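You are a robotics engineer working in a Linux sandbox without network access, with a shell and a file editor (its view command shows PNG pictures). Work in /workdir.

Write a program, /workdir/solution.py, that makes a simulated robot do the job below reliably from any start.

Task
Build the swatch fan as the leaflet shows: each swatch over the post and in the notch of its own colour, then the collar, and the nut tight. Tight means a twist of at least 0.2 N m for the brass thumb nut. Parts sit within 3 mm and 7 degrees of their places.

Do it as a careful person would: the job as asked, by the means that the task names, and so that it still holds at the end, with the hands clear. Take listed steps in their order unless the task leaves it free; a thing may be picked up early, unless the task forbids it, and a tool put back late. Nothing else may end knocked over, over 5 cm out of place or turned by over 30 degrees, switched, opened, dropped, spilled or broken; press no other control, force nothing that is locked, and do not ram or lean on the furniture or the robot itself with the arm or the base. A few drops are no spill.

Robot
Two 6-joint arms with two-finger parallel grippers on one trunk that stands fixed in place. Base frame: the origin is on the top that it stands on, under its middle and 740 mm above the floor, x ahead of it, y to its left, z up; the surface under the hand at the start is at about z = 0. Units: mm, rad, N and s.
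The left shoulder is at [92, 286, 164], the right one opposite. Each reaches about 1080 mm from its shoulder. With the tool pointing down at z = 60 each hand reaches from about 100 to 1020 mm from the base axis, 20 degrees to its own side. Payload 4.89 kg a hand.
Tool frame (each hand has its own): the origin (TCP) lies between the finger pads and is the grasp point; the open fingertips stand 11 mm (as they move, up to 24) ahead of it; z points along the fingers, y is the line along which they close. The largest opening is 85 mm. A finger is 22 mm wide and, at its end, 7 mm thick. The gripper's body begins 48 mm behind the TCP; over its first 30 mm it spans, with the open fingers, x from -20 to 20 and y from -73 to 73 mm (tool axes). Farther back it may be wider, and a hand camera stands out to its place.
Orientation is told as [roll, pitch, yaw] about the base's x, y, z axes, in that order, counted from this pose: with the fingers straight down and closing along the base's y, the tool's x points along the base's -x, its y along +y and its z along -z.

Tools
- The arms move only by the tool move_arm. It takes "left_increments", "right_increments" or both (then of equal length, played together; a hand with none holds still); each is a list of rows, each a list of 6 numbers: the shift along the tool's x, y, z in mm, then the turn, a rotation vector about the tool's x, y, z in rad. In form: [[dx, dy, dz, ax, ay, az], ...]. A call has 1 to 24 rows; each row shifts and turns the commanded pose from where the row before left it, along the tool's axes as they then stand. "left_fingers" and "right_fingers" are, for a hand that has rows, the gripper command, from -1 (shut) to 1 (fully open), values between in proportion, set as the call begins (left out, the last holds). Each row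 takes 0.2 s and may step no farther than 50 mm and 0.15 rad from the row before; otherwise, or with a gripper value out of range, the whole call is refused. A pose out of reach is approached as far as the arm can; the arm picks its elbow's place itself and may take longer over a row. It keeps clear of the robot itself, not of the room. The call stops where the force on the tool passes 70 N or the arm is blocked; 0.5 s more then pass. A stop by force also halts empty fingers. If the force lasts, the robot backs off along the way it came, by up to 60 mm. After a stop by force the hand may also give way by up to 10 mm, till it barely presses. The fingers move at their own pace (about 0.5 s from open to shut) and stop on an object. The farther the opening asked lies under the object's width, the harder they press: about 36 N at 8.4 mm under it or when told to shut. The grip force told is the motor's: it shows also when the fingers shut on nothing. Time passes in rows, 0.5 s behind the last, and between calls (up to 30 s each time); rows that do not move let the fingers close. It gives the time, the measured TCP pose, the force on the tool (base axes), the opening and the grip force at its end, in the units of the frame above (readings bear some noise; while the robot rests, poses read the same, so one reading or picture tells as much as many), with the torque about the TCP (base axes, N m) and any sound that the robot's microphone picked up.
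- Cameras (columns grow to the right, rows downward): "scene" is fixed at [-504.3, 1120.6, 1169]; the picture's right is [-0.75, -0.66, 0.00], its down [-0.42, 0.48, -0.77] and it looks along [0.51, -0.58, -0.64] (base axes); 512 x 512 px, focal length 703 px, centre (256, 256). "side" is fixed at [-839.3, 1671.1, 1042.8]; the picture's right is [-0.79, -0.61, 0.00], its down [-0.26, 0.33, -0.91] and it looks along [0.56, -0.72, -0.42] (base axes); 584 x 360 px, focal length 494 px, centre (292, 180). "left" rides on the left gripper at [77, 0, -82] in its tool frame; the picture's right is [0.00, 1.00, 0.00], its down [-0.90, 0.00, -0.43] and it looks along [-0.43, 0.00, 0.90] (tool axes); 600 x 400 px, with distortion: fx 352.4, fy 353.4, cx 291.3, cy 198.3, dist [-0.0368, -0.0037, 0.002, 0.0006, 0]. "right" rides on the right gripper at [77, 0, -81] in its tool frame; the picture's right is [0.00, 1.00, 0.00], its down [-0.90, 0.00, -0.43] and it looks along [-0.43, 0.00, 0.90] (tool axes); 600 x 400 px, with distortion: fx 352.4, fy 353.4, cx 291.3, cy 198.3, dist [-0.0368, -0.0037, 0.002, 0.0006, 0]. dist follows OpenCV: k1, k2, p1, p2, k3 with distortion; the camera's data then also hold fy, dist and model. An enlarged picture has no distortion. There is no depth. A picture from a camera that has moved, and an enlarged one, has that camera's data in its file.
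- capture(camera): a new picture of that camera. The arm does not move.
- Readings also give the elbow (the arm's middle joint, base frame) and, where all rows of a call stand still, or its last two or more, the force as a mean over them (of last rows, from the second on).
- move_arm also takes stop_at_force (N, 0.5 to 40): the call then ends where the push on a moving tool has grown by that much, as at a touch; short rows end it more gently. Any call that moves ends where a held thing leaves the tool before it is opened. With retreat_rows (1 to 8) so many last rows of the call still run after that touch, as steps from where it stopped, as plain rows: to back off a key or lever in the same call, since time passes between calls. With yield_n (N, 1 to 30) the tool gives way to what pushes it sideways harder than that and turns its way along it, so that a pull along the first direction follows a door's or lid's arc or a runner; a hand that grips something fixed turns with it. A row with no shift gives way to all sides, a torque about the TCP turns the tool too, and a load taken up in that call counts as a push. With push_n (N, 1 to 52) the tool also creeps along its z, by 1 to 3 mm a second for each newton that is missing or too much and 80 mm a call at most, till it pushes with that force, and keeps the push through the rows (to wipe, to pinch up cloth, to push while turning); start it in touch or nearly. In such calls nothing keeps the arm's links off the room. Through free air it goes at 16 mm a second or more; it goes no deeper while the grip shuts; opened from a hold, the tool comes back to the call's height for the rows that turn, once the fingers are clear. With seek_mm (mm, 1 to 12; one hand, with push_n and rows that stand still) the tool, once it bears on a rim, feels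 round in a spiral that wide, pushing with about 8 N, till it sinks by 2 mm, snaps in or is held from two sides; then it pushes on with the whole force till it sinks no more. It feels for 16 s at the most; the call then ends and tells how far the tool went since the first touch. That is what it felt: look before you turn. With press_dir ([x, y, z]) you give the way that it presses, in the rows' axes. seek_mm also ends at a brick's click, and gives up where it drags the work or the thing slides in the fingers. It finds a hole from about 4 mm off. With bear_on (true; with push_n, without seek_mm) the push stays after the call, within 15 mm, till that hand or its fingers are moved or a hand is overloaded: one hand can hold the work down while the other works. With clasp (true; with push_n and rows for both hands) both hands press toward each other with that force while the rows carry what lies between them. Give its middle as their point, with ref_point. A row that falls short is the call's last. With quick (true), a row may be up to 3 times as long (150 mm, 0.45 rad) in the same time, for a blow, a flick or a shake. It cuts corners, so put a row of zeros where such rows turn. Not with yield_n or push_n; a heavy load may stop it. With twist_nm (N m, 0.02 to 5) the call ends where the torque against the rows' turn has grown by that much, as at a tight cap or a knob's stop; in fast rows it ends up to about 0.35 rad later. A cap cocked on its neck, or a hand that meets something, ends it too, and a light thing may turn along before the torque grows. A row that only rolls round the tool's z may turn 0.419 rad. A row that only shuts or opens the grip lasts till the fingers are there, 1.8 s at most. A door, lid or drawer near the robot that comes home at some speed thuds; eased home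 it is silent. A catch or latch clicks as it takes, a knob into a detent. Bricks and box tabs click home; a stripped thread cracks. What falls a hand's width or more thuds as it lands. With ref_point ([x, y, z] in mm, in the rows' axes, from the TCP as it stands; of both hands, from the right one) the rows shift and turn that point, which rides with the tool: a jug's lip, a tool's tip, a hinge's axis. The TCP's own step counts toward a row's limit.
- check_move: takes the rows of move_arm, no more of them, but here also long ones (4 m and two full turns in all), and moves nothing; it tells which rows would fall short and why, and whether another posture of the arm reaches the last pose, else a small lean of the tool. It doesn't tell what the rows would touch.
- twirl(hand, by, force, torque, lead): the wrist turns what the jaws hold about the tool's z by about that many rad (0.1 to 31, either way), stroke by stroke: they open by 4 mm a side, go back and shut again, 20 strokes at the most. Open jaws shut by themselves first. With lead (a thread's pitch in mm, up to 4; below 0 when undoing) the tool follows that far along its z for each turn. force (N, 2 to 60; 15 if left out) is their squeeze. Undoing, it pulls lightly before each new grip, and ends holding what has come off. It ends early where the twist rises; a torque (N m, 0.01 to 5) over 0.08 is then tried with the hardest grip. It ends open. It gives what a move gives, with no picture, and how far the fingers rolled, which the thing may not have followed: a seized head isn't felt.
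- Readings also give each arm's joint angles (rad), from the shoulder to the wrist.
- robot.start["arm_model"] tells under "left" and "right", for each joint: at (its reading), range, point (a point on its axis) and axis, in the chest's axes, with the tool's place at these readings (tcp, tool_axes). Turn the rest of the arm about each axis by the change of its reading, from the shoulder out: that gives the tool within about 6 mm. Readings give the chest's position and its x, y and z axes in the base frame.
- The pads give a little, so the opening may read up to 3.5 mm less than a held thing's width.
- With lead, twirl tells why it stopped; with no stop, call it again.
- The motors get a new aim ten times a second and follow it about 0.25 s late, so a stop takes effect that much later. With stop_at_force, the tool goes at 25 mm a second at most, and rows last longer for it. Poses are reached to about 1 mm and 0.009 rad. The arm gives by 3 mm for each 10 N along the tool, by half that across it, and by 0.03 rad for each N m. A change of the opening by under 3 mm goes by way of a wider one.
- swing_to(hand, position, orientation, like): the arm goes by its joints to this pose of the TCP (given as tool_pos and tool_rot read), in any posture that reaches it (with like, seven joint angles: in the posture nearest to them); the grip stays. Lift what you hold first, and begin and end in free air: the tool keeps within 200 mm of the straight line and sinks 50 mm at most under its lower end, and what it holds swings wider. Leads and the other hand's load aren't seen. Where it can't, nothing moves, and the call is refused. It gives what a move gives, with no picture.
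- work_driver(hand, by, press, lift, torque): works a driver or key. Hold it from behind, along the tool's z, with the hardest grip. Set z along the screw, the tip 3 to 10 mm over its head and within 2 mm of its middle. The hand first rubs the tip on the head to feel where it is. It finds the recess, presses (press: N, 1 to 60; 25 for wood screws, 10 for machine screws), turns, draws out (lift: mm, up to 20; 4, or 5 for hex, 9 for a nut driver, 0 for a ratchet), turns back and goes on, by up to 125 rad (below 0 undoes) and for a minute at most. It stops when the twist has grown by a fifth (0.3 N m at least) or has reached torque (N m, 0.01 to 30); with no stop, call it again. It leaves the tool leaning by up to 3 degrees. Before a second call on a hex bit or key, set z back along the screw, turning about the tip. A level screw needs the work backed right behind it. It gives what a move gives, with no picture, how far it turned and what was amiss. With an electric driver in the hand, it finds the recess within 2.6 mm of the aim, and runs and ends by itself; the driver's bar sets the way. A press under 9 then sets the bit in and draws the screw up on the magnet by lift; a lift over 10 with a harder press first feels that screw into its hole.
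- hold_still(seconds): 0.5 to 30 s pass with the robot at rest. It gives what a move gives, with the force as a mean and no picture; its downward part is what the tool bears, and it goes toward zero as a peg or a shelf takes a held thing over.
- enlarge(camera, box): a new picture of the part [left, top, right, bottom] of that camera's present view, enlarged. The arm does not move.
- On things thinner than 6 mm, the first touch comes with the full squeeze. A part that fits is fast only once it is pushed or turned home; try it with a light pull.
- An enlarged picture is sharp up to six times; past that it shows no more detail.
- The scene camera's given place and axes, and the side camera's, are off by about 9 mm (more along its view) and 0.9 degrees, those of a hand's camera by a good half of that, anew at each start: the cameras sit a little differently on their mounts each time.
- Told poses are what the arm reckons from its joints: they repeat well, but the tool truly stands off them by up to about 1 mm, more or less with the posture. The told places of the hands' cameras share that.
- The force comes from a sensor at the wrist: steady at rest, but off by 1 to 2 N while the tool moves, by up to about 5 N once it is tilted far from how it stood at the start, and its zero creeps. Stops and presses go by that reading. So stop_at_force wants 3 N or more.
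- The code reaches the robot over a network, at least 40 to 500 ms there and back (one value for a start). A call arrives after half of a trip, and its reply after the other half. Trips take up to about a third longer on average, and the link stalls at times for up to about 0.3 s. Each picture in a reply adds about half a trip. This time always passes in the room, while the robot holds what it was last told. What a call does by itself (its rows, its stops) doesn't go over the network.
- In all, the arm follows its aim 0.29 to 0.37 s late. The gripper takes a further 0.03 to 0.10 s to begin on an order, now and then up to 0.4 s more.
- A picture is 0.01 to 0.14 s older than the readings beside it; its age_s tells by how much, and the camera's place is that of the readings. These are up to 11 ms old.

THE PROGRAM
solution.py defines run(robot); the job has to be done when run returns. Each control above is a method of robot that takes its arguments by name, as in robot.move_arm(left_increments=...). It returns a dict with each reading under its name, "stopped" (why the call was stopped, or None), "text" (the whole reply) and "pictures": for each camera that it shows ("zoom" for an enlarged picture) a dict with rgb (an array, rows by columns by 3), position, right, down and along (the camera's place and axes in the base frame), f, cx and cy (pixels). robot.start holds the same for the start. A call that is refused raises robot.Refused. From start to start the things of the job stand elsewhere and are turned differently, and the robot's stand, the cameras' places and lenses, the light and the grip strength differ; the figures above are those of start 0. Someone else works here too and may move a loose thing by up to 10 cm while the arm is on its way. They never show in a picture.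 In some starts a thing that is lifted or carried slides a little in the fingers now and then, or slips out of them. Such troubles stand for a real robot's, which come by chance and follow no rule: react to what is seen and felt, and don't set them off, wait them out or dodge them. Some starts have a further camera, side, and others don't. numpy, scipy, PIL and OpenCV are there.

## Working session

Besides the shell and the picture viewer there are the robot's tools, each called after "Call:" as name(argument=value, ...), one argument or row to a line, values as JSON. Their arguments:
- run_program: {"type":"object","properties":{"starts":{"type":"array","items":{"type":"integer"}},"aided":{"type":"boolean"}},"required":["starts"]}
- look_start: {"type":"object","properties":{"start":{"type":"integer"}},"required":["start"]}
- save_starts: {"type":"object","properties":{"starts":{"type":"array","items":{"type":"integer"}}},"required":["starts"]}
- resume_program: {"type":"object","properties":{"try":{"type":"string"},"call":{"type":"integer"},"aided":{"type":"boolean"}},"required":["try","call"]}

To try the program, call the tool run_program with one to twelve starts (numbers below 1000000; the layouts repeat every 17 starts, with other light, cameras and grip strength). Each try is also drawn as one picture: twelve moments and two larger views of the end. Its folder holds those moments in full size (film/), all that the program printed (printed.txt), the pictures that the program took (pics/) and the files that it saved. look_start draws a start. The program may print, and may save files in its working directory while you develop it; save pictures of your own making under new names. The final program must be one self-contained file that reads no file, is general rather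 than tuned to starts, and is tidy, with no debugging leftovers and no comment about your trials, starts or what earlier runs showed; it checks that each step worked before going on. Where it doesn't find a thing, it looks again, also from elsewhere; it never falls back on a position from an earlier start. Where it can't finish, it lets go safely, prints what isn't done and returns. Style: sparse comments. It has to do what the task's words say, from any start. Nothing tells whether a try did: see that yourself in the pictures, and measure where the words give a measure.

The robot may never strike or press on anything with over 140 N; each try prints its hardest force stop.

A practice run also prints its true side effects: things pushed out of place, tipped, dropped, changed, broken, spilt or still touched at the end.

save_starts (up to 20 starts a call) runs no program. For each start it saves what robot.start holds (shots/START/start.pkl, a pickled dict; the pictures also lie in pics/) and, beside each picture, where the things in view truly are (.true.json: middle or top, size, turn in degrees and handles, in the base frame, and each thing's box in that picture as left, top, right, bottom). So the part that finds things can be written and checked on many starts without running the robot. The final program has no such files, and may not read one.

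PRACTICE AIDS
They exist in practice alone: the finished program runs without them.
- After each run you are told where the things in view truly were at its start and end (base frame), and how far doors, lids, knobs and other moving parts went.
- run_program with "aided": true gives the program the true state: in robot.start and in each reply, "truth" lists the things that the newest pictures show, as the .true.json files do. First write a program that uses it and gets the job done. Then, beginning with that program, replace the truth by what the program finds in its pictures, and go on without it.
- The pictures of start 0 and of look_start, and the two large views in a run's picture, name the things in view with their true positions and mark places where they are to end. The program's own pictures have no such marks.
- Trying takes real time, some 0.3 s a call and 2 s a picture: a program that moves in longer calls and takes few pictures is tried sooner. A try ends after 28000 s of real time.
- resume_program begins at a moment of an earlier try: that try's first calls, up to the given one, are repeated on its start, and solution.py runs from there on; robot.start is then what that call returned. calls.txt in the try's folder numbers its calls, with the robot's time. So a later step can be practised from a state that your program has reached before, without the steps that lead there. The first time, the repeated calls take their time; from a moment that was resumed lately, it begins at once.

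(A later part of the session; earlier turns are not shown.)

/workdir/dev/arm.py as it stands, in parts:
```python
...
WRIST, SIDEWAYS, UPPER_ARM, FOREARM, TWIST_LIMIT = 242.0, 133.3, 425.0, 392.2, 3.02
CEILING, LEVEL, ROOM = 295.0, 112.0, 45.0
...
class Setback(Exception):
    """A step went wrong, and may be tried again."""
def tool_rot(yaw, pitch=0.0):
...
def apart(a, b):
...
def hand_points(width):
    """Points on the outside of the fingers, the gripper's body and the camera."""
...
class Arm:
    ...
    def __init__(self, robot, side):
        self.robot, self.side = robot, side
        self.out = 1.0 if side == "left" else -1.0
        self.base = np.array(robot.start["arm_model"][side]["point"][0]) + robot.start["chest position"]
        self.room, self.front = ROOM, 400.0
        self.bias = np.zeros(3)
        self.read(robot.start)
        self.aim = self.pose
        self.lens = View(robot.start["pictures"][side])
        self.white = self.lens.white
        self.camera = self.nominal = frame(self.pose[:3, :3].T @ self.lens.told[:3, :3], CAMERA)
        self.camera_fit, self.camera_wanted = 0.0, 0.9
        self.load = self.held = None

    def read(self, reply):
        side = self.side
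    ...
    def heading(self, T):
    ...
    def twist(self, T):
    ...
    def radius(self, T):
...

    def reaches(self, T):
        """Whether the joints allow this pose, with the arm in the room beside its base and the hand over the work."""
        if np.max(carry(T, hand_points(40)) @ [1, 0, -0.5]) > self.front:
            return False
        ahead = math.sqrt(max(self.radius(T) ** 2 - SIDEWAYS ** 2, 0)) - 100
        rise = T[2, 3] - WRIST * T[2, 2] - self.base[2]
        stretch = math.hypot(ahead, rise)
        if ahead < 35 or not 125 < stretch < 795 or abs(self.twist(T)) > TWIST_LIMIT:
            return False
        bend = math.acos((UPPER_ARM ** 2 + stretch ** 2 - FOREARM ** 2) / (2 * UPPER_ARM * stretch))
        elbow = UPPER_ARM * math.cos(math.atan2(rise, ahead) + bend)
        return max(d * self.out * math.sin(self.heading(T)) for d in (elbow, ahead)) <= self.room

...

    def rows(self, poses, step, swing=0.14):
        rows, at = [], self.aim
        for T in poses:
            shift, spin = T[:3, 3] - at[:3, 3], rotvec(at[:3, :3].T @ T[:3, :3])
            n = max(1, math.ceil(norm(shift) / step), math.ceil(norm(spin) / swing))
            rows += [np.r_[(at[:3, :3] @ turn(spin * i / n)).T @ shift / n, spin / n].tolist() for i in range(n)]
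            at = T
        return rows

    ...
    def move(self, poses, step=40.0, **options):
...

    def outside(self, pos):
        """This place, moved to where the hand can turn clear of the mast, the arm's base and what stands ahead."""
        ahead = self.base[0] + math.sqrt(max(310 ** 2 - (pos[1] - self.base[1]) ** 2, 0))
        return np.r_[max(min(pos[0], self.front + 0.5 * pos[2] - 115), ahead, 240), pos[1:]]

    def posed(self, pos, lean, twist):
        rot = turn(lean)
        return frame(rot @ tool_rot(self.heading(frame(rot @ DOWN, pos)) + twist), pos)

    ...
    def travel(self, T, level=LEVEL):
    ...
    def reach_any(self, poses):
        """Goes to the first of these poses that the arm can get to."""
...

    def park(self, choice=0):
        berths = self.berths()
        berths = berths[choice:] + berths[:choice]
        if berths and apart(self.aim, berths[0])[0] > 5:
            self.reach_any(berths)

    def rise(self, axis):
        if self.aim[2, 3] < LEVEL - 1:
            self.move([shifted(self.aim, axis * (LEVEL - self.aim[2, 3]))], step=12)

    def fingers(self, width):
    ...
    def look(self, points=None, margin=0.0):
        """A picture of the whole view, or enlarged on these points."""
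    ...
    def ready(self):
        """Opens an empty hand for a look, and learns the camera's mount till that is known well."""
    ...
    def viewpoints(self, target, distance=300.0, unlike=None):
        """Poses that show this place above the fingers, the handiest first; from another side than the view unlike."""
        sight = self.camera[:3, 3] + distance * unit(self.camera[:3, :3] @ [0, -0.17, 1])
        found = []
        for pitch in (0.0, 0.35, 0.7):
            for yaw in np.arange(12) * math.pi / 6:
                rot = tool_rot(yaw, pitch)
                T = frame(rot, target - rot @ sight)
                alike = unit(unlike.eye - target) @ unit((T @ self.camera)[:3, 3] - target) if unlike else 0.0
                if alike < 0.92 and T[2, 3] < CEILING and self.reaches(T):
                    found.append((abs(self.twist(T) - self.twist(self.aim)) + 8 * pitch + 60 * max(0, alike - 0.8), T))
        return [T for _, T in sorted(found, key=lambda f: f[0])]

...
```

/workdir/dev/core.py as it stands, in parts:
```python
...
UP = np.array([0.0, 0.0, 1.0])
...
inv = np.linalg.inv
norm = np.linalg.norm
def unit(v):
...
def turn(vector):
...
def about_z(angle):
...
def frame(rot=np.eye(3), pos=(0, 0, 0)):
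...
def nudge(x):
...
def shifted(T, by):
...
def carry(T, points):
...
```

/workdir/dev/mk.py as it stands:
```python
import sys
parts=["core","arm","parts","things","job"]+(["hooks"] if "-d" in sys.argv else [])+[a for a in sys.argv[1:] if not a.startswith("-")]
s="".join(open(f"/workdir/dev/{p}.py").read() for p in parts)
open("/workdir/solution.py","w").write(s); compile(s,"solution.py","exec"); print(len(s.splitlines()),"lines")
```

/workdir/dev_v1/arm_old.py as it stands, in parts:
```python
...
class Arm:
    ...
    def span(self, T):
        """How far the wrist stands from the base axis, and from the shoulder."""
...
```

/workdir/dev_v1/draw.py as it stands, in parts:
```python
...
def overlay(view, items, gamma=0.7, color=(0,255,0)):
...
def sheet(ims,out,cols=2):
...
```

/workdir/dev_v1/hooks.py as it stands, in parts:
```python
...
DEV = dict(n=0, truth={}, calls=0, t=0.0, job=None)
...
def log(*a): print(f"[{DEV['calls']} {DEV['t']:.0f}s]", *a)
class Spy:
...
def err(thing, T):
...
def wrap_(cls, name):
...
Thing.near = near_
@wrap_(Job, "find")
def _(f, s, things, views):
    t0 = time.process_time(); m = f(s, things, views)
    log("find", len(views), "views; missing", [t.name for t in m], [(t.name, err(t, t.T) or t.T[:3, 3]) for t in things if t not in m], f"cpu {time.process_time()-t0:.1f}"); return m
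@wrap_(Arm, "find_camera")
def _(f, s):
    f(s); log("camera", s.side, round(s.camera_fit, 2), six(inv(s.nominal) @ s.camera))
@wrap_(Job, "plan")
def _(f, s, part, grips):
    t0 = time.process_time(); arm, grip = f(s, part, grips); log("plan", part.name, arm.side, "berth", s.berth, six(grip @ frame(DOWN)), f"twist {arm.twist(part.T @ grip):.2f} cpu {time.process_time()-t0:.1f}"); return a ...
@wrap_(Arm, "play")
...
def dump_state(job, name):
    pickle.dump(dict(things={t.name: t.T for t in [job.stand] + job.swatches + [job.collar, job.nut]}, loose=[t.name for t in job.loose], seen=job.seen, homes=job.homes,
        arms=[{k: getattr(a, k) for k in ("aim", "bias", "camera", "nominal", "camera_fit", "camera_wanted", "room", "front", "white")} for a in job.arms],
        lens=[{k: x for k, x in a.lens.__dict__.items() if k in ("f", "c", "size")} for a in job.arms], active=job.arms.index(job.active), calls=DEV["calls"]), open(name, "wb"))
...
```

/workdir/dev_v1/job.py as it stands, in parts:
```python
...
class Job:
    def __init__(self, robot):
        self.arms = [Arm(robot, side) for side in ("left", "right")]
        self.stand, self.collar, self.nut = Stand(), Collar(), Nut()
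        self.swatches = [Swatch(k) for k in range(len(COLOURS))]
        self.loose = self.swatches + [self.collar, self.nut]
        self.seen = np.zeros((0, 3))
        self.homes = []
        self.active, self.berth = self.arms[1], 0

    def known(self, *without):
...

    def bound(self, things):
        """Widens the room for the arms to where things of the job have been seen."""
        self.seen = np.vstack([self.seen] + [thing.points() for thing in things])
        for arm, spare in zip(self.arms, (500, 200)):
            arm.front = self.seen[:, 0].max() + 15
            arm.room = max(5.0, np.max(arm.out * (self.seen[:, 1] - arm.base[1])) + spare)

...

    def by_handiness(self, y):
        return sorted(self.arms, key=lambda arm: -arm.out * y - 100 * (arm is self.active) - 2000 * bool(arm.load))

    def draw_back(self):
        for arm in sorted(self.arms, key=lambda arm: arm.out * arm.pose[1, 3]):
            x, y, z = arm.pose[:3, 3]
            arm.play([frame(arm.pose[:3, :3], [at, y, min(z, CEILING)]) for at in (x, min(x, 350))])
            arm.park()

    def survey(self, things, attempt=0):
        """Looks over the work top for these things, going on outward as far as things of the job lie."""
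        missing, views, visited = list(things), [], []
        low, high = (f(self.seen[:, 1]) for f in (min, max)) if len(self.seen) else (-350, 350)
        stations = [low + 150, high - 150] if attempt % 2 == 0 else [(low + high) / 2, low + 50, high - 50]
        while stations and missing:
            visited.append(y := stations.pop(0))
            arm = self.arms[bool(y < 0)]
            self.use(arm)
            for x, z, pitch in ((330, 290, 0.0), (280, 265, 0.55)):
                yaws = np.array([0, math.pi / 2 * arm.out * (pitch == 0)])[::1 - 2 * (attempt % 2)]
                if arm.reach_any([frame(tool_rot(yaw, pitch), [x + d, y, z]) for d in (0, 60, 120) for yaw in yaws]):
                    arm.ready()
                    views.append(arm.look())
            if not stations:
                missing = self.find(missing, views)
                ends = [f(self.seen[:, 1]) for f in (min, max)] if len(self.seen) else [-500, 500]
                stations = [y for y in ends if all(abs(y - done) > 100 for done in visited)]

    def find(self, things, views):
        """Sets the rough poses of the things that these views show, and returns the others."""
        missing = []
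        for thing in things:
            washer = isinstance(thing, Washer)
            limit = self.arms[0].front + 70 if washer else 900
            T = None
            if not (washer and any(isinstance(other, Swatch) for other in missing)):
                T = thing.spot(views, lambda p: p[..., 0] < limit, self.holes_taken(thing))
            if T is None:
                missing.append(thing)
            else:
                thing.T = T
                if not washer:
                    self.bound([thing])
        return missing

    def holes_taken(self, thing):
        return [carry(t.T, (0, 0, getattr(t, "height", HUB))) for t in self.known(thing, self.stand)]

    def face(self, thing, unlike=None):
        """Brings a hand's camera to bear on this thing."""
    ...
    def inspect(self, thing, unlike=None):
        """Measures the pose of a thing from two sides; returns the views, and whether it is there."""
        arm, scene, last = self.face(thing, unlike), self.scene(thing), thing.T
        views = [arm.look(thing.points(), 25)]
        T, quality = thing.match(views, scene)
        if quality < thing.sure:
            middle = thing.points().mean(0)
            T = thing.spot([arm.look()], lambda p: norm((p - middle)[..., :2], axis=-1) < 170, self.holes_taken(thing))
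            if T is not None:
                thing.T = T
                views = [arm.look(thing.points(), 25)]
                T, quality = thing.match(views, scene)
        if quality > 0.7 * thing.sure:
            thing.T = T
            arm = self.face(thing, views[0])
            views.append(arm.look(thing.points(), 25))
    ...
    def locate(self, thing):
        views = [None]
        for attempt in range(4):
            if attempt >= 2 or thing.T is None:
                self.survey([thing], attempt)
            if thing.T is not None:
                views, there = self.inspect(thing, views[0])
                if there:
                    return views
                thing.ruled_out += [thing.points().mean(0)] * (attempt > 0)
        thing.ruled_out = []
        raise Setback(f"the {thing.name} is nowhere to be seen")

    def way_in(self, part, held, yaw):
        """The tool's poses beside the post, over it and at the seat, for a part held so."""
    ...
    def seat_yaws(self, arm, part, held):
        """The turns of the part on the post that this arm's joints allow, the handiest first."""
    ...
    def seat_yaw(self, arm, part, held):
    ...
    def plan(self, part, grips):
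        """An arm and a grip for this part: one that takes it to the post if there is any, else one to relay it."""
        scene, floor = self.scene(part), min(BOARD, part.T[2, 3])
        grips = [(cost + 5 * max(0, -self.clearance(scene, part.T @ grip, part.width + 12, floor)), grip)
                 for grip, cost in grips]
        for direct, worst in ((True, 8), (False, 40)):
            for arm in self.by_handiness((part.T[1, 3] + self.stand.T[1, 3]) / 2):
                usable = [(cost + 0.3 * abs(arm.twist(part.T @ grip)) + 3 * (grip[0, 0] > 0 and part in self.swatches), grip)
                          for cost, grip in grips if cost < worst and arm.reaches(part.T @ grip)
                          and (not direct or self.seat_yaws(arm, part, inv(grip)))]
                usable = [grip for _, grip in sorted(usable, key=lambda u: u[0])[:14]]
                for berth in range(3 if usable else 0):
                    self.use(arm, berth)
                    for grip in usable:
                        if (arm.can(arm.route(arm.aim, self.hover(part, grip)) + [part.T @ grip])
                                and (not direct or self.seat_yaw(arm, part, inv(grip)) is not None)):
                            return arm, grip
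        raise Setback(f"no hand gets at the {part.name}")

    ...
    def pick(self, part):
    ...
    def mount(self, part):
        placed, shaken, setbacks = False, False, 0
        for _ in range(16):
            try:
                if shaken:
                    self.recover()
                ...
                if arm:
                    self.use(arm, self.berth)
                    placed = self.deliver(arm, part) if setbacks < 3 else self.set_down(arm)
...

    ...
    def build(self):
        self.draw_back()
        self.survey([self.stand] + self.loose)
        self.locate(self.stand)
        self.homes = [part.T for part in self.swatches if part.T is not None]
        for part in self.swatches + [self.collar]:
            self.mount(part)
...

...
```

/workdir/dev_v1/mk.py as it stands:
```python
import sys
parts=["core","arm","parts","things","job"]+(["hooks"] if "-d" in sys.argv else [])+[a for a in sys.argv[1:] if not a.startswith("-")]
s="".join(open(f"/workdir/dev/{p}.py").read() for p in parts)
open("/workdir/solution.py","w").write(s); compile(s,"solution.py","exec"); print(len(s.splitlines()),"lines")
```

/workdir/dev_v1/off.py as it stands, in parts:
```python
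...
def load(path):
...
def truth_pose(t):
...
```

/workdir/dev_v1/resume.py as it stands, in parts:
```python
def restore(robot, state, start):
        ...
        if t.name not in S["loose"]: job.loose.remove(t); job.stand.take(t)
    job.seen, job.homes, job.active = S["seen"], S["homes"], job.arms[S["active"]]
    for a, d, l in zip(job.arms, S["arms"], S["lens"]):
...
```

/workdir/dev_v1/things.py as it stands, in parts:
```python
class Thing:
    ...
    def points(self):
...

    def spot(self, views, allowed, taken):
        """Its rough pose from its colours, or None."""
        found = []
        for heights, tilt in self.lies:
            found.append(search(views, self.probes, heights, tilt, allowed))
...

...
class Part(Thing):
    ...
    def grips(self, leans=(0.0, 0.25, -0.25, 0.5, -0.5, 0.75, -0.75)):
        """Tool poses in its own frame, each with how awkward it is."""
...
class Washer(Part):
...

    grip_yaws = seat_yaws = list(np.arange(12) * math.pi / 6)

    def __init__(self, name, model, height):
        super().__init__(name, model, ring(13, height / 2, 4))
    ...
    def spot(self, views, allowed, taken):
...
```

```bash
cd /workdir; python3 - <<'EOF'
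p='/workdir/dev/arm.py'; s=open(p).read()
s=s.replace('''            return False
        return "fall short" not in reply["text"]
''','''            return False
        self.crowded |= "other arm" in reply["text"]
        return "fall short" not in reply["text"]
''')
s=s.replace("        self.load = self.held = None\n","        self.load = self.held = None\n        self.crowded = False\n")
a=s.index("    def park(self"); b=s.index("    def rise(")
s=s[:a]+'''    def park(self, anew=False):
        """Goes to a berth, or on to the next one."""
        berths = self.berths()
        here = [i for i, T in enumerate(berths) if apart(self.aim, T)[0] < 5]
        if not here:
            self.reach_any(berths)
        elif anew:
            self.reach_any(berths[here[0] + 1:] + berths[:here[0]])

'''+s[b:]
open(p,'w').write(s)

p='/workdir/dev/job.py'; s=open(p).read()
a=s.index("    def bound(self"); b=s.index("    def by_handiness")
s=s[:a]+'''    def bound(self):
        """Keeps the arms to where the stand and the swatches have been found."""
        self.homes = [swatch.T for swatch in self.swatches if swatch.T is not None]
        y = np.vstack([thing.points() for thing in self.known(self.collar, self.nut)])[:, 1]
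        self.span = y.min(), y.max()
        for arm, spare in zip(self.arms, (500, 230)):
            arm.room = max(ROOM, np.max(arm.out * (y - arm.base[1])) + spare)
            if self.homes:
                arm.front = np.median([carry(T, self.swatches[0].outline)[:, 0].max() for T in self.homes]) + 50

    def within(self, p):
        return (p[..., 0] < self.active.front) & (p[..., 1] > self.span[0] - 200) & (p[..., 1] < self.span[1] + 200)

    def use(self, arm, anew=False):
        self.arms[arm is self.arms[0]].park(anew)
        self.active, arm.crowded = arm, False

'''+s[b:]
a=s.index("    def survey(self"); b=s.index("    def holes_taken")
s=s[:a]+'''    def look_over(self, y, across=False):
        """Two wide views of the work top at this y."""
        views = []
        for x, z, pitch in ((350, 290, 0.0), (280, 270, 0.44)):
            for arm in sorted(self.arms, key=lambda arm: -arm.out * y):
                yaws = [0.0, math.pi / 2 * arm.out * (pitch == 0)][::-1 if across else 1]
                poses = [frame(tool_rot(yaw, pitch), [x + d, y, z]) for d in (0, 50, 100) for yaw in yaws]
                if any(map(arm.reaches, poses)):
                    self.use(arm)
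                    if arm.reach_any(poses):
                        arm.ready()
                        views.append(arm.look())
                        break
        return views

    def explore(self):
        """Looks over the work top, going on outward as far as the stand and the swatches lie."""
        views, visited, stations = [], [], [-200, 200]
        while stations:
            visited += stations
            views += [view for y in stations for view in self.look_over(y)]
            for thing in [self.stand] + self.swatches:
                thing.T = thing.spot(views, lambda p: p[..., 0] < 900, [], thing.lies[:1])
            if self.known():
                self.bound()
            stations = [y for y in self.span if len(self.known()) <= len(self.swatches) and all(abs(y - done) > 100 for done in visited)]
        if not self.homes:
            raise Setback("no swatches are to be seen")
        self.find([self.collar, self.nut], views)

    def survey(self, thing, attempt):
        low, high = self.span
        stations = [(low + high) / 2, low + 50, high - 50] if attempt % 2 else [low + 130, high - 130]
        self.find([thing], [view for y in stations for view in self.look_over(y, attempt % 2)])

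    def find(self, things, views):
        for thing in things:
            T = thing.spot(views, self.within, self.holes_taken(thing), thing.lies)
            thing.T = thing.T if T is None else T

'''+s[b:]
s=s.replace('''        self.seen = np.zeros((0, 3))
        self.homes = []
        self.active, self.berth = self.arms[1], 0
''','''        self.homes, self.span = [], (-500.0, 500.0)
        self.active = self.arms[1]
''')
s=s.replace("        self.bound([thing])\n","")
s=s.replace('''T = thing.spot([arm.look()], lambda p: norm((p - middle)[..., :2], axis=-1) < 170, self.holes_taken(thing))''',
'''T = thing.spot([arm.look()], lambda p: self.within(p) & (norm((p - middle)[..., :2], axis=-1) < 170),
                           self.holes_taken(thing), thing.lies)''')
s=s.replace("self.survey([thing], attempt)","self.survey(thing, attempt)")
s=s.replace('''                for berth in range(3 if usable else 0):
                    self.use(arm, berth)
''','''                for anew in (False, True, True):
                    if not usable or anew and not arm.crowded:
                        break
                    self.use(arm, anew)
''')
s=s.replace("self.use(arm, self.berth)","self.use(arm)")
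s=s.replace('''        self.survey([self.stand] + self.loose)
        self.locate(self.stand)
        self.homes = [part.T for part in self.swatches if part.T is not None]
''','''        self.explore()
        self.locate(self.stand)
''')
open(p,'w').write(s)

p='/workdir/dev/things.py'; s=open(p).read()
s=s.replace('''    def spot(self, views, allowed, taken):
        """Its rough pose from its colours, or None."""
        found = []
        for heights, tilt in self.lies:''','''    def spot(self, views, allowed, taken, lies):
        """Its rough pose from its colours, or None."""
        found = []
        for heights, tilt in lies:''')
s=s.replace("    def spot(self, views, allowed, taken):\n","    def spot(self, views, allowed, taken, lies):\n")
s=s.replace("    grip_yaws = seat_yaws = list(np.arange(12) * math.pi / 6)\n","    grip_yaws = seat_yaws = list(np.arange(12) * math.pi / 6)\n    lies = None\n")
open(p,'w').write(s)

p='/workdir/dev/hooks.py'; s=open(p).read()
a=s.index('@wrap_(Job, "find")'); b=s.index('@wrap_(Arm, "find_camera")')
s=s[:a]+'''@wrap_(Job, "find")
def _(f, s, things, views):
    t0 = time.process_time(); old = [t.T for t in things]; f(s, things, views)
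    log("find", len(views), "views", [(t.name, "missing" if t.T is o else err(t, t.T) or t.T[:3, 3]) for t, o in zip(things, old)], f"cpu {time.process_time()-t0:.1f}")
@wrap_(Job, "explore")
def _(f, s):
    f(s); log("explored", [(t.name, "missing" if t.T is None else err(t, t.T) or t.T[:3, 3]) for t in [s.stand] + s.swatches], np.round(s.span), [(round(a.room), round(a.front)) for a in s.arms])
'''+s[b:]
s=s.replace('"berth", s.berth, ','').replace("seen=job.seen","span=job.span")
open(p,'w').write(s)
p='/workdir/dev/resume.py'; s=open(p).read()
s=s.replace('job.seen, job.homes, job.active = S["seen"]','job.span, job.homes, job.active = S["span"]')
open(p,'w').write(s)
EOF
cat > /tmp/reach.py <<'EOF'
exec(open('/workdir/dev/off.py').read())
class Fake:
    class Refused(Exception): pass
    def __init__(s, start): s.start=start
    def check_move(s, **k): return dict(text="")
def job_for(l):
    job=Job(Fake(pickle.load(open(f'/workdir/shots/{l}/start.pkl','rb'))))
    def play(a):
        def f(poses,*x,**k):
            if poses: a.aim=a.pose=poses[-1]
            return True
        return f
    for a in job.arms: a.play=play(a); a.ready=lambda:None; a.look=(lambda a:lambda *x:(a.side[0],a.aim[:3,3].round().tolist()))(a)
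    return job
def fill(job,l):
    V,truth=survey(l+17)
    for t in [job.stand]+job.loose:
        key={"collar":"steel collar","nut":"brass thumb nut","stand":"swatch stand"}.get(t.name,t.name); t.T=truth_pose(truth[key])
    job.bound()
if __name__=="__main__":
  for l in range(17):
    job=job_for(l); job.draw_back()
    print(l,[a.aim[:3,3].round().tolist() for a in job.arms],job.look_over(-200),job.look_over(200))
    fill(job,l)
    low,high=job.span
    print("   ",[(round(a.room),round(a.front)) for a in job.arms],[len(job.look_over(y,ac)) for ac,ys in ((0,[low+130,high-130]),(1,[(low+high)/2,low+50,high-50])) for y in ys])
    out=[]
    for t in [job.stand]+job.loose:
        try:
            a=job.face(t); v=type("V",(),{})(); v.eye=(a.aim@a.camera)[:3,3]; b=job.face(t,v); m=t.points().mean(0)
            o=f"{a.side[0]}{b.side[0]}{math.degrees(math.acos(unit(v.eye-m)@unit((b.aim@b.camera)[:3,3]-m))):.0f}"
        except Setback as e: o="NOVIEW"
        if t is not job.stand:
            try:
                a,g=job.plan(t,t.grips()); o+=f" {a.side[0]}{g[0,3]:.0f}{'f' if g[0,0]>0 and t in job.swatches else ''}{'' if job.seat_yaws(a,t,inv(g)) else ' RELAY'}{' lean' if abs(g[2,2])<.99 else ''}"
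            except Setback as e: o+=" NOPLAN"
        out.append(o)
    print("   ",out)
EOF
python3 /tmp/reach.py
```

```text
0 [[350.0, 410.0, 275.0], [458.0, -287.0, 250.0]] [('r', [350.0, -200.0, 290.0]), ('r', [280.0, -200.0, 270.0])] [('r', [350.0, 200.0, 290.0]), ('r', [280.0, 200.0, 270.0])]
    [(364, 472), (148, 472)] [2, 2, 2, 2, 2]
    ['ll40', 'rr32 r30', 'll39 l30', 'rr32 r30', 'll39 l30', 'rr31 r30', 'll40 l30', 'll31 l0', 'rr28 r-4 lean']
1 [[350.0, 449.0, 254.0], [458.0, -287.0, 250.0]] [('r', [350.0, -200.0, 290.0]), ('r', [280.0, -200.0, 270.0])] [('r', [350.0, 200.0, 290.0]), ('r', [280.0, 200.0, 270.0])]
    [(362, 495), (148, 495)] [2, 2, 2, 2, 2]
    ['ll39', 'rr32 r30', 'll31 l30', 'rr32 r30', 'll30 l30', 'rr30 r30', 'll39 l30f', 'll40 l0', 'll40 l0']
2 [[458.0, 287.0, 250.0], [350.0, -415.0, 295.0]] [('l', [350.0, -200.0, 290.0]), ('l', [280.0, -200.0, 270.0])] [('l', [350.0, 200.0, 290.0]), ('l', [280.0, 200.0, 270.0])]
    [(45, 488), (814, 488)] [2, 2, 2, 2, 2]
    ['rr39', 'rr40 r30', 'rr32 r30', 'rr40 r30f', 'rr32 r30', 'rr39 r30', 'rr32 r30', 'rr32 r0', 'rr40 r0']
3 [[350.0, 443.0, 295.0], [458.0, -287.0, 250.0]] [('r', [350.0, -200.0, 290.0]), ('r', [280.0, -200.0, 270.0])] [('r', [350.0, 200.0, 290.0]), ('r', [280.0, 200.0, 270.0])]
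    [(422, 515), (92, 515)] [2, 2, 2, 2, 2]
    ['ll40', 'rr40 r30', 'll31 l30', 'rr39 r30', 'll32 l30', 'rr39 r30', 'll32 l30', 'll40 l0', 'rr32 r0']
4 [[350.0, 473.0, 293.0], [458.0, -287.0, 250.0]] [('r', [350.0, -200.0, 290.0]), ('r', [280.0, -200.0, 270.0])] [('r', [350.0, 200.0, 290.0]), ('r', [280.0, 200.0, 270.0])]
    [(329, 518), (186, 518)] [2, 2, 2, 2, 2]
    ['rr40', 'rr31 r30', 'll40 l30', 'rr32 r30', 'll39 l30', 'rr31 r30', 'll40 l30', 'll40 l0', 'll40 l0']
5 [[350.0, 434.0, 295.0], [458.0, -287.0, 250.0]] [('r', [350.0, -200.0, 290.0]), ('r', [280.0, -200.0, 270.0])] [('r', [350.0, 200.0, 290.0]), ('r', [280.0, 200.0, 270.0])]
    [(360, 521), (150, 521)] [2, 2, 2, 2, 2]
    ['ll40', 'rr32 r30', 'll32 l30', 'rr32 r30', 'll31 l30', 'rr31 r30', 'll39 l30', 'll39 l0', 'rr40 r0']
6 [[350.0, 584.0, 288.0], [458.0, -287.0, 250.0]] [('r', [350.0, -200.0, 290.0]), ('r', [280.0, -200.0, 270.0])] [('r', [350.0, 200.0, 290.0]), ('r', [280.0, 200.0, 270.0])]
    [(406, 512), (109, 512)] [2, 2, 2, 2, 2]
    ['ll39', 'rr40 r30', 'll31 l30', 'rr39 r30', 'll31 l30', 'rr39 r30', 'll32 l30', 'll32 l0', 'll40 l0']
7 [[350.0, 515.0, 251.0], [458.0, -287.0, 250.0]] [('r', [350.0, -200.0, 290.0]), ('r', [280.0, -200.0, 270.0])] [('r', [350.0, 200.0, 290.0]), ('r', [280.0, 200.0, 270.0])]
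    [(520, 484), (45, 484)] [2, 2, 2, 2, 2]
    ['ll39', 'rr39 l30', 'll39 l30', 'rr39 r30', 'll39 l30', 'rr39 r30', 'll31 l30', 'll32 l0', 'rr27 r4 lean']
8 [[458.0, 287.0, 250.0], [458.0, -287.0, 250.0]] [('r', [350.0, -200.0, 290.0]), ('r', [280.0, -200.0, 270.0])] [('l', [350.0, 200.0, 290.0]), ('l', [280.0, 200.0, 270.0])]
    [(317, 513), (199, 513)] [2, 2, 2, 2, 2]
    ['ll40', 'rr39 r30', 'll39 l30', 'rr40 r30', 'll32 l30', 'rr39 r30', 'll39 l30', 'll32 l0', 'rr40 r0']
9 [[458.0, 287.0, 250.0], [339.0, -190.0, 295.0]] [('l', [350.0, -200.0, 290.0]), ('l', [280.0, -200.0, 270.0])] [('l', [350.0, 200.0, 290.0]), ('l', [280.0, 200.0, 270.0])]
    [(297, 528), (215, 528)] [2, 2, 2, 2, 2]
    ['rr40', 'rr30 r30', 'll39 l30', 'rr40 r30', 'll32 l30', 'rr32 r30', 'll39 l30', 'll39 l0', 'rr32 r0']
10 [[458.0, 287.0, 250.0], [458.0, -287.0, 250.0]] [('r', [350.0, -200.0, 290.0]), ('r', [280.0, -200.0, 270.0])] [('l', [350.0, 200.0, 290.0]), ('l', [280.0, 200.0, 270.0])]
    [(410, 521), (100, 521)] [2, 2, 2, 2, 2]
    ['ll40', 'rr39 r30', 'll31 l30', 'rr31 r30', 'll32 l30', 'rr32 r30', 'll32 l30', 'll32 l0', 'rr39 r4 lean']
11 [[458.0, 287.0, 250.0], [458.0, -287.0, 250.0]] [('r', [350.0, -200.0, 290.0]), ('r', [280.0, -200.0, 270.0])] [('l', [350.0, 200.0, 290.0]), ('l', [280.0, 200.0, 270.0])]
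    [(303, 496), (207, 496)] [2, 2, 2, 2, 2]
    ['ll40', 'rr31 r30', 'll39 l30', 'rr32 r30', 'll32 l30', 'rr32 r30', 'll39 l30', 'rr31 r0', 'rr39 r0']
12 [[458.0, 287.0, 250.0], [458.0, -287.0, 250.0]] [('r', [350.0, -200.0, 290.0]), ('r', [280.0, -200.0, 270.0])] [('l', [350.0, 200.0, 290.0]), ('l', [280.0, 200.0, 270.0])]
    [(368, 452), (147, 452)] [2, 2, 2, 2, 2]
    ['ll40', 'rr32 r30', 'll39 l30', 'rr32 r30', 'll39 l30', 'rr31 r30', 'll40 l30', 'll40 l0', 'rr39 r0']
13 [[458.0, 287.0, 250.0], [458.0, -287.0, 250.0]] [('r', [350.0, -200.0, 290.0]), ('r', [280.0, -200.0, 270.0])] [('l', [350.0, 200.0, 290.0]), ('l', [280.0, 200.0, 270.0])]
    [(304, 520), (211, 520)] [2, 2, 2, 2, 2]
    ['rr39', 'rr39 r30', 'll39 l30', 'rr40 r30', 'll32 l30', 'rr39 r30', 'll39 l30', 'll40 r0', 'rr39 r0']
14 [[272.0, 389.0, 295.0], [458.0, -286.0, 250.0]] [('r', [350.0, -200.0, 290.0]), ('r', [280.0, -200.0, 270.0])] [('r', [350.0, 200.0, 290.0]), ('r', [280.0, 200.0, 270.0])]
    [(426, 424), (84, 424)] [2, 2, 2, 2, 2]
    ['ll39', 'rr39 r30', 'll31 l30', 'rr39 r30', 'll32 l30', 'rr39 r30', 'll32 l30', 'll40 l0', 'll40 l0']
15 [[458.0, 287.0, 250.0], [458.0, -286.0, 250.0]] [('r', [350.0, -200.0, 290.0]), ('r', [280.0, -200.0, 270.0])] [('l', [350.0, 200.0, 290.0]), ('l', [280.0, 200.0, 270.0])]
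    [(348, 466), (162, 466)] [2, 2, 2, 2, 2]
    ['rr40', 'rr39 r30', 'll32 l30', 'rr32 r30', 'll31 l30', 'rr31 r30', 'll39 l30', 'll32 l0', 'rr39 r-4 lean']
16 [[350.0, 385.0, 267.0], [458.0, -287.0, 250.0]] [('r', [350.0, -200.0, 290.0]), ('r', [280.0, -200.0, 270.0])] [('r', [350.0, 200.0, 290.0]), ('r', [280.0, 200.0, 270.0])]
    [(307, 526), (203, 526)] [2, 2, 2, 2, 2]
    ['rr40', 'rr30 r30', 'll39 l30', 'rr31 r30', 'll32 l30', 'rr31 r30', 'll39 l30', 'll30 l0', 'll32 l0']
```

```bash
cd /workdir; python3 - <<'EOF'
p='/workdir/dev/arm.py'; s=open(p).read()
a=s.index("    def reaches(self"); b=s.index("    def rows(self")
s=s[:a]+'''    def outreach(self, T):
        """How far the elbow or the wrist stands out beside the arm's base; infinite where the joints fall short."""
        ahead = math.sqrt(max(self.radius(T) ** 2 - SIDEWAYS ** 2, 0)) - 100
        rise = T[2, 3] - WRIST * T[2, 2] - self.base[2]
        stretch = math.hypot(ahead, rise)
        if ahead < 35 or not 125 < stretch < 795 or abs(self.twist(T)) > TWIST_LIMIT:
            return math.inf
        bend = math.acos((UPPER_ARM ** 2 + stretch ** 2 - FOREARM ** 2) / (2 * UPPER_ARM * stretch))
        elbow = UPPER_ARM * math.cos(math.atan2(rise, ahead) + bend)
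        return max(d * self.out * math.sin(self.heading(T)) for d in (elbow, ahead))

    def reaches(self, T, slack=0.0):
        """Whether the arm has room for this pose, with the hand over the work and clear of the leaflet beyond it."""
        return self.outreach(T) < self.room + slack and np.max(carry(T, hand_points(40)) @ [1, 0, -0.5]) < self.front + slack

    def can(self, poses):
        poses = [T for T in poses if sum(apart(T, self.aim)) > 0.01]
        slack = 10 + np.clip(self.outreach(self.aim) - self.room, 0, 200)
        if not all(self.reaches(T, slack) for T in poses):
            return False
        try:
            reply = self.robot.check_move(**{self.side + "_increments": self.rows(poses or [self.aim], 2000, math.pi)})
        except self.robot.Refused:
            return False
        self.crowded |= "other arm" in reply["text"]
        return "fall short" not in reply["text"]

'''+s[b:]
s=s.replace('''        if not here:
            self.reach_any(berths)
        elif anew:
            self.reach_any(berths[here[0] + 1:] + berths[:here[0]])
''','''        if here and anew:
            self.reach_any(berths[here[0] + 1:] + berths[:here[0]])
        if not here and not self.reach_any(berths):
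            raise Setback(f"the {self.side} arm cannot get out of the way")
''')
s=s.replace("60 * max(0, alike - 0.8)","30 * max(0, alike - 0.68)")
open(p,'w').write(s)
p='/workdir/dev/job.py'; s=open(p).read()
s=s.replace("for direct, worst in ((True, 8), (False, 40)):","for direct, worst in ((True, 1.4), (True, 8), (False, 40)):")
s=s.replace('''                poses = [frame(tool_rot(yaw, pitch), [x + d, y, z]) for d in (0, 50, 100) for yaw in yaws]
                if any(map(arm.reaches, poses)):''','''                poses = [frame(tool_rot(yaw, pitch), [x + d, y, z]) for d in (0, 50, 100) for yaw in yaws]
                poses = list(filter(arm.reaches, poses))
                if poses:''')
open(p,'w').write(s)
EOF
python3 /tmp/reach.py | sed 's/\.0//g'
cat > dev/x_drop.py <<'EOF'


def run(robot):
    robot = Spy(robot); job = Job(robot); rng = np.random.default_rng(int(abs(robot.start["left_tool_pos"][0]) * 10))
    job.draw_back(); job.explore(); job.locate(job.stand)
    keep = []
    def pack(v): return {k: x for k, x in v.__dict__.items() if k not in ("smooth", "tints", "cover")} | {"solids": v.cover.solids}
    if abs(job.stand.T[0, 3] - 315) < 8 and abs(job.stand.T[1, 3] + 22) < 8:
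        red = job.swatches[0]; job.locate(red); arm = job.active; shape = []
        for yaw, pitch in ((0, 0.44), (0, 0), (0, -0.45), (0.8, 0), (1.57, 0.2), (1.57, -0.2), (1.57, -0.55), (2.5, 0), (-2.5, 0), (-1.57, 0), (-1.57, -0.5), (-0.8, -0.3)):
            rot = tool_rot(yaw, pitch); sight = arm.camera[:3, 3] + 215 * unit(arm.camera[:3, :3] @ [0, -0.2, 1])
            T = frame(rot, carry(red.T, (80, 0, 2)) - rot @ sight)
            if T[2, 3] > 62 and arm.reach_any([T]):
                shape.append([pack(arm.look(carry(red.T, pts), m)) for pts, m in (([(95, 0, 2), (133, 0, 2)], 8), ([(-11, 0, 0), (133, 0, 0)], 8))])
        pickle.dump((shape, red.T), open("shape.pkl", "wb"))
    dropped = []
    for k, part in enumerate(job.swatches + [job.collar, job.nut]):
        try:
            job.locate(part); job.pick(part); arm = job.active
            yaw = job.seat_yaw(arm, part, arm.held); T = job.way_in(part, arm.held, yaw or 0.0)[0]
            if k % 2: T = frame(tool_rot(0), [job.homes[0][0, 3] - 40, part.T[1, 3], 95])
            arm.travel(T)
            if k in (1, 2, 3, 7):
                roll = dict([(1, 1.2), (2, 0.7), (3, 1.45), (7, 1.2)])[k] * -arm.out
                R = shifted(frame(turn([roll, 0, 0]) @ T[:3, :3], T[:3, 3]), 20 * UP)
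                if k != 2 and arm.can([R]): arm.move([R])
                elif k == 2: arm.move([T @ nudge([0, 0, -10, 0.5, 0, 0])])
            arm.load = None; arm.fingers(60); arm.play([T], rest=4); arm.rise(UP); arm.fingers(85)
            key = {"collar": "steel collar", "nut": "brass thumb nut"}.get(part.name, part.name)
            DEV["truth"].pop(key, None); target = T[:3, 3] * [1, 1, 0] + [0, 0, 15]
            arm.reach_any(arm.viewpoints(target)); wide = [arm.look()]
            if key not in DEV["truth"]: wide += job.look_over(T[1, 3])
            t = DEV["truth"][key]; part.T = frame(about_z(math.radians(t["yaw"] + 90)), t["centre"]) @ frame(pos=-part.outline.mean(0))
            views = []
            for i in range(3):
                arm = job.face(part, views[-1] if views else None); views.append(arm.look(part.points(), 25))
            log(part.name, t, "from", T[:3, 3])
            keep.append((part.name, t, job.stand.T, [pack(v) for v in wide], [pack(v) for v in views]))
            sheet([overlay(v, []) for v in views], f"drop_{k}.jpg", 3); part.T = None
            pickle.dump(keep, open("drops.pkl", "wb"))
        except (Setback, KeyError) as e:
            log("setback", part.name, repr(e)); job.active.load = None; job.active.fingers(85); job.active.rise(UP)
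EOF
python3 dev/mk.py -d x_drop
```

```text
0 [[458, 287, 250], [458, -287, 250]] [('r', [350, -200, 290]), ('r', [280, -200, 270])] [('l', [350, 200, 290]), ('l', [280, 200, 270])]
    [(364, 472), (148, 472)] [2, 2, 2, 2, 2]
    ['ll31', 'rr31 r30', 'll31 l30', 'rr31 r30', 'll31 l30', 'rr31 r30', 'll31 l30', 'll31 l0', 'rr28 l0']
1 [[458, 287, 250], [458, -287, 250]] [('r', [350, -200, 290]), ('r', [280, -200, 270])] [('l', [350, 200, 290]), ('l', [280, 200, 270])]
    [(362, 495), (148, 495)] [2, 2, 2, 2, 2]
    ['ll30', 'rr30 r30', 'll30 l30', 'rr30 r30', 'll30 l30', 'rr30 r30', 'll30 l30f', 'll30 l0', 'll30 l0']
2 [[458, 287, 250], [458, -287, 250]] [('r', [350, -200, 290]), ('r', [280, -200, 270])] [('l', [350, 200, 290]), ('l', [280, 200, 270])]
    [(45, 488), (814, 488)] [2, 2, 2, 2, 2]
    ['rr30', 'rr30 r30', 'rr30 r30', 'rr30 r30f', 'rr30 r30', 'rr30 r30', 'rr30 r30', 'rr30 r0', 'rr30 r0']
3 [[458, 287, 250], [458, -287, 250]] [('r', [350, -200, 290]), ('r', [280, -200, 270])] [('l', [350, 200, 290]), ('l', [280, 200, 270])]
    [(422, 515), (92, 515)] [2, 2, 2, 2, 2]
    ['ll31', 'rr31 r30', 'll31 l30', 'rr31 r30', 'll31 l30', 'rr31 r30', 'll31 l30', 'll31 l0', 'rr31 r0']
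4 [[458, 287, 250], [458, -287, 250]] [('r', [350, -200, 290]), ('r', [280, -200, 270])] [('l', [350, 200, 290]), ('l', [280, 200, 270])]
    [(329, 518), (186, 518)] [2, 2, 2, 2, 2]
    ['rr31', 'rr31 r30', 'll31 l30', 'rr31 r30', 'll31 l30', 'rr31 r30', 'll31 l30', 'll31 l0', 'll31 l0']
5 [[458, 287, 250], [458, -287, 250]] [('r', [350, -200, 290]), ('r', [280, -200, 270])] [('l', [350, 200, 290]), ('l', [280, 200, 270])]
    [(360, 521), (150, 521)] [2, 2, 2, 2, 2]
    ['ll31', 'rr31 r30', 'll31 l30', 'rr31 r30', 'll31 l30', 'rr31 r30', 'll31 l30', 'll31 l0', 'rr31 r0']
6 [[458, 287, 250], [458, -287, 250]] [('r', [350, -200, 290]), ('r', [280, -200, 270])] [('l', [350, 200, 290]), ('l', [280, 200, 270])]
    [(406, 512), (109, 512)] [2, 2, 2, 2, 2]
    ['ll31', 'rr31 r30', 'll31 l30', 'rr31 r30', 'll31 l30', 'rr31 r30', 'll31 l30', 'll31 l0', 'll31 l0']
7 [[458, 287, 250], [458, -287, 250]] [('r', [350, -200, 290]), ('r', [280, -200, 270])] [('l', [350, 200, 290]), ('l', [280, 200, 270])]
    [(520, 484), (45, 484)] [2, 2, 2, 2, 2]
    ['ll31', 'rr31 l30', 'll31 l30', 'rr31 r30', 'll31 l30', 'rr31 r30', 'll31 l30', 'll31 l0', 'rr27 NOPLAN']
8 [[458, 287, 250], [458, -287, 250]] [('r', [350, -200, 290]), ('r', [280, -200, 270])] [('l', [350, 200, 290]), ('l', [280, 200, 270])]
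    [(317, 513), (199, 513)] [2, 2, 2, 2, 2]
    ['ll31', 'rr31 r30', 'll31 l30', 'rr31 r30', 'll31 l30', 'rr31 r30', 'll31 l30', 'll31 l0', 'rr31 r0']
9 [[458, 287, 250], [458, -287, 250]] [('r', [350, -200, 290]), ('r', [280, -200, 270])] [('l', [350, 200, 290]), ('l', [280, 200, 270])]
    [(297, 528), (215, 528)] [2, 2, 2, 2, 2]
    ['rr30', 'rr30 r30', 'll30 l30', 'rr30 r30', 'll30 l30', 'rr30 r30', 'll30 l30', 'll30 l0', 'rr30 r0']
10 [[458, 287, 250], [458, -287, 250]] [('r', [350, -200, 290]), ('r', [280, -200, 270])] [('l', [350, 200, 290]), ('l', [280, 200, 270])]
    [(410, 521), (100, 521)] [2, 2, 2, 2, 2]
    ['ll31', 'rr31 r30', 'll31 l30', 'rr31 r30', 'll31 l30', 'rr31 r30', 'll31 l30', 'll31 l0', 'rr31 l0']
11 [[458, 287, 250], [458, -287, 250]] [('r', [350, -200, 290]), ('r', [280, -200, 270])] [('l', [350, 200, 290]), ('l', [280, 200, 270])]
    [(303, 496), (207, 496)] [2, 2, 2, 2, 2]
    ['ll31', 'rr31 r30', 'll31 l30', 'rr31 r30', 'll31 l30', 'rr31 r30', 'll31 l30', 'rr31 r0', 'rr31 r0']
12 [[458, 287, 250], [458, -287, 250]] [('r', [350, -200, 290]), ('r', [280, -200, 270])] [('l', [350, 200, 290]), ('l', [280, 200, 270])]
    [(368, 452), (147, 452)] [2, 2, 2, 2, 2]
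    ['ll31', 'rr31 r30', 'll31 l30', 'rr31 r30', 'll31 l30', 'rr31 r30', 'll31 l30', 'll31 l0', 'rr31 r0']
13 [[458, 287, 250], [458, -287, 250]] [('r', [350, -200, 290]), ('r', [280, -200, 270])] [('l', [350, 200, 290]), ('l', [280, 200, 270])]
    [(304, 520), (211, 520)] [2, 2, 2, 2, 2]
    ['rr30', 'rr30 r30', 'll30 l30', 'rr30 r30', 'll30 l30', 'rr30 r30', 'll30 l30', 'll30 r0', 'rr30 r0']
1531 linesTraceback (most recent call last):
  File "/tmp/reach.py", line 22, in <module>
    job=job_for(l); job.draw_back()
                    ~~~~~~~~~~~~~^^
  File "<string>", line 49, in draw_back
  File "<string>", line 230, in park
Setback: the left arm cannot get out of the way
```

```bash
cd /workdir; python3 - <<'EOF'
p='/workdir/dev/arm.py'; s=open(p).read()
a=s.index("    def outside(self"); b=s.index("    def posed(self")
s=s[:a]+'''    def outside(self, pos):
        """This place, moved to where the hand can turn clear of the mast, the arm's base and what stands ahead."""
        near = max(240, self.base[0] + math.sqrt(max(310 ** 2 - (pos[1] - self.base[1]) ** 2, 0)))
        far = max(near, self.front + 0.5 * pos[2] - 115)
        places = [np.r_[x, pos[1:]] for x in np.linspace(np.clip(pos[0], near, far), far, 8)]
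        return min(places, key=lambda p: max(self.room, self.outreach(self.posed(p, np.zeros(3), 0.0))))

'''+s[b:]
s=s.replace("for pitch in (0.0, 0.35, 0.7):","for pitch in (0.0, -0.3, 0.35, 0.7):").replace("8 * pitch + 30 * max(0, alike - 0.68)","8 * abs(pitch) + 50 * max(0, alike - 0.78)")
open(p,'w').write(s)
p='/workdir/dev/job.py'; s=open(p).read()
s=s.replace("for at in (x, min(x, 350))]","for at in (x, 360)]")
open(p,'w').write(s)
EOF
python3 /tmp/reach.py | sed 's/\.0//g' | awk 'NR%3==1{printf "%s ", $1; n=gsub(/\(/,"("); printf "%d views ", n} NR%3!=1{printf "%s", $0} NR%3==0{print ""}'; python3 dev/mk.py -d x_drop
```

```text
0 4 views     [(364, 472), (148, 472)] [2, 2, 2, 2, 2]    ['ll43', 'rr43 r30', 'll43 l30', 'rr43 r30', 'll43 l30', 'rr43 r30', 'll43 l30', 'll43 l0', 'rr33 l0']
1 4 views     [(362, 495), (148, 495)] [2, 2, 2, 2, 2]    ['ll43', 'rr43 r30', 'll43 l30', 'rr43 r30', 'll43 l30', 'rr43 r30', 'll43 l30f', 'll43 l0', 'll43 l0']
2 4 views     [(45, 488), (814, 488)] [2, 2, 2, 2, 2]    ['rr43', 'rr43 r30', 'rr43 r30', 'rr43 r30f', 'rr43 r30', 'rr43 r30', 'rr43 r30', 'rr43 r0', 'rr43 r0']
3 4 views     [(422, 515), (92, 515)] [2, 2, 2, 2, 2]    ['ll43', 'rr43 r30', 'll43 l30', 'rr43 r30', 'll43 l30', 'rr43 r30', 'll43 l30', 'll43 l0', 'rr43 r0']
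4 4 views     [(329, 518), (186, 518)] [2, 2, 2, 2, 2]    ['rr43', 'rr43 r30', 'll43 l30', 'rr43 r30', 'll43 l30', 'rr43 r30', 'll43 l30', 'll47 l0', 'll43 l0']
5 4 views     [(360, 521), (150, 521)] [2, 2, 2, 2, 2]    ['ll43', 'rr43 r30', 'll43 l30', 'rr43 r30', 'll43 l30', 'rr43 r30', 'll43 l30', 'll43 l0', 'rr43 r0']
6 4 views     [(406, 512), (109, 512)] [2, 2, 2, 2, 2]    ['ll43', 'rr43 r30', 'll43 l30', 'rr43 r30', 'll43 l30', 'rr43 r30', 'll43 l30', 'll43 l0', 'll43 l0']
7 4 views     [(520, 484), (45, 484)] [2, 2, 2, 2, 2]    ['ll43', 'rr43 l30', 'll43 l30', 'rr43 r30', 'll43 l30', 'rr43 r30', 'll43 l30', 'll49 l0', 'rr31 l0']
8 4 views     [(317, 513), (199, 513)] [2, 2, 2, 2, 2]    ['ll43', 'rr43 r30', 'll43 l30', 'rr43 r30', 'll43 l30', 'rr43 r30', 'll43 l30', 'll43 l0', 'rr43 r0']
9 4 views     [(297, 528), (215, 528)] [2, 2, 2, 2, 2]    ['rr43', 'rr43 r30', 'll43 l30', 'rr43 r30', 'll43 l30', 'rr43 r30', 'll43 l30', 'll43 l0', 'rr43 r0']
10 4 views     [(410, 521), (100, 521)] [2, 2, 2, 2, 2]    ['ll43', 'rr43 r30', 'll43 l30', 'rr43 r30', 'll43 l30', 'rr43 r30', 'll43 l30', 'll43 l0', 'rr43 l0']
11 4 views     [(303, 496), (207, 496)] [2, 2, 2, 2, 2]    ['ll43', 'rr43 r30', 'll43 l30', 'rr43 r30', 'll43 l30', 'rr43 r30', 'll43 l30', 'rr43 r0', 'rr43 r0']
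12 4 views     [(368, 452), (147, 452)] [2, 2, 2, 2, 2]    ['ll43', 'rr43 r30', 'll43 l30', 'rr43 r30', 'll43 l30', 'rr43 r30', 'll43 l30', 'll49 l0', 'rr43 r0']
13 4 views     [(304, 520), (211, 520)] [2, 2, 2, 2, 2]    ['rr43', 'rr43 r30', 'll43 l30', 'rr43 r30', 'll43 l30', 'rr43 r30', 'll43 l30', 'll43 r0', 'rr43 r0']
14 4 views     [(426, 424), (84, 424)] [2, 2, 2, 2, 2]    ['ll43', 'rr43 r30', 'll43 l30', 'rr43 r30', 'll43 l30', 'rr43 r30', 'll43 l30', 'll43 l0', 'll43 l0']
15 4 views     [(348, 466), (162, 466)] [2, 2, 2, 2, 2]    ['rr43', 'rr43 r30', 'll43 l30', 'rr43 r30', 'll43 l30', 'rr43 r30', 'll43 l30', 'll47 l0', 'rr36 l0']
16 4 views     [(307, 526), (203, 526)] [2, 2, 2, 2, 2]    ['rr43', 'rr43 r30', 'll43 l30', 'rr43 r30', 'll43 l30', 'rr43 r30', 'll43 l30', 'll43 l0', 'll43 l0']
1533 lines
```

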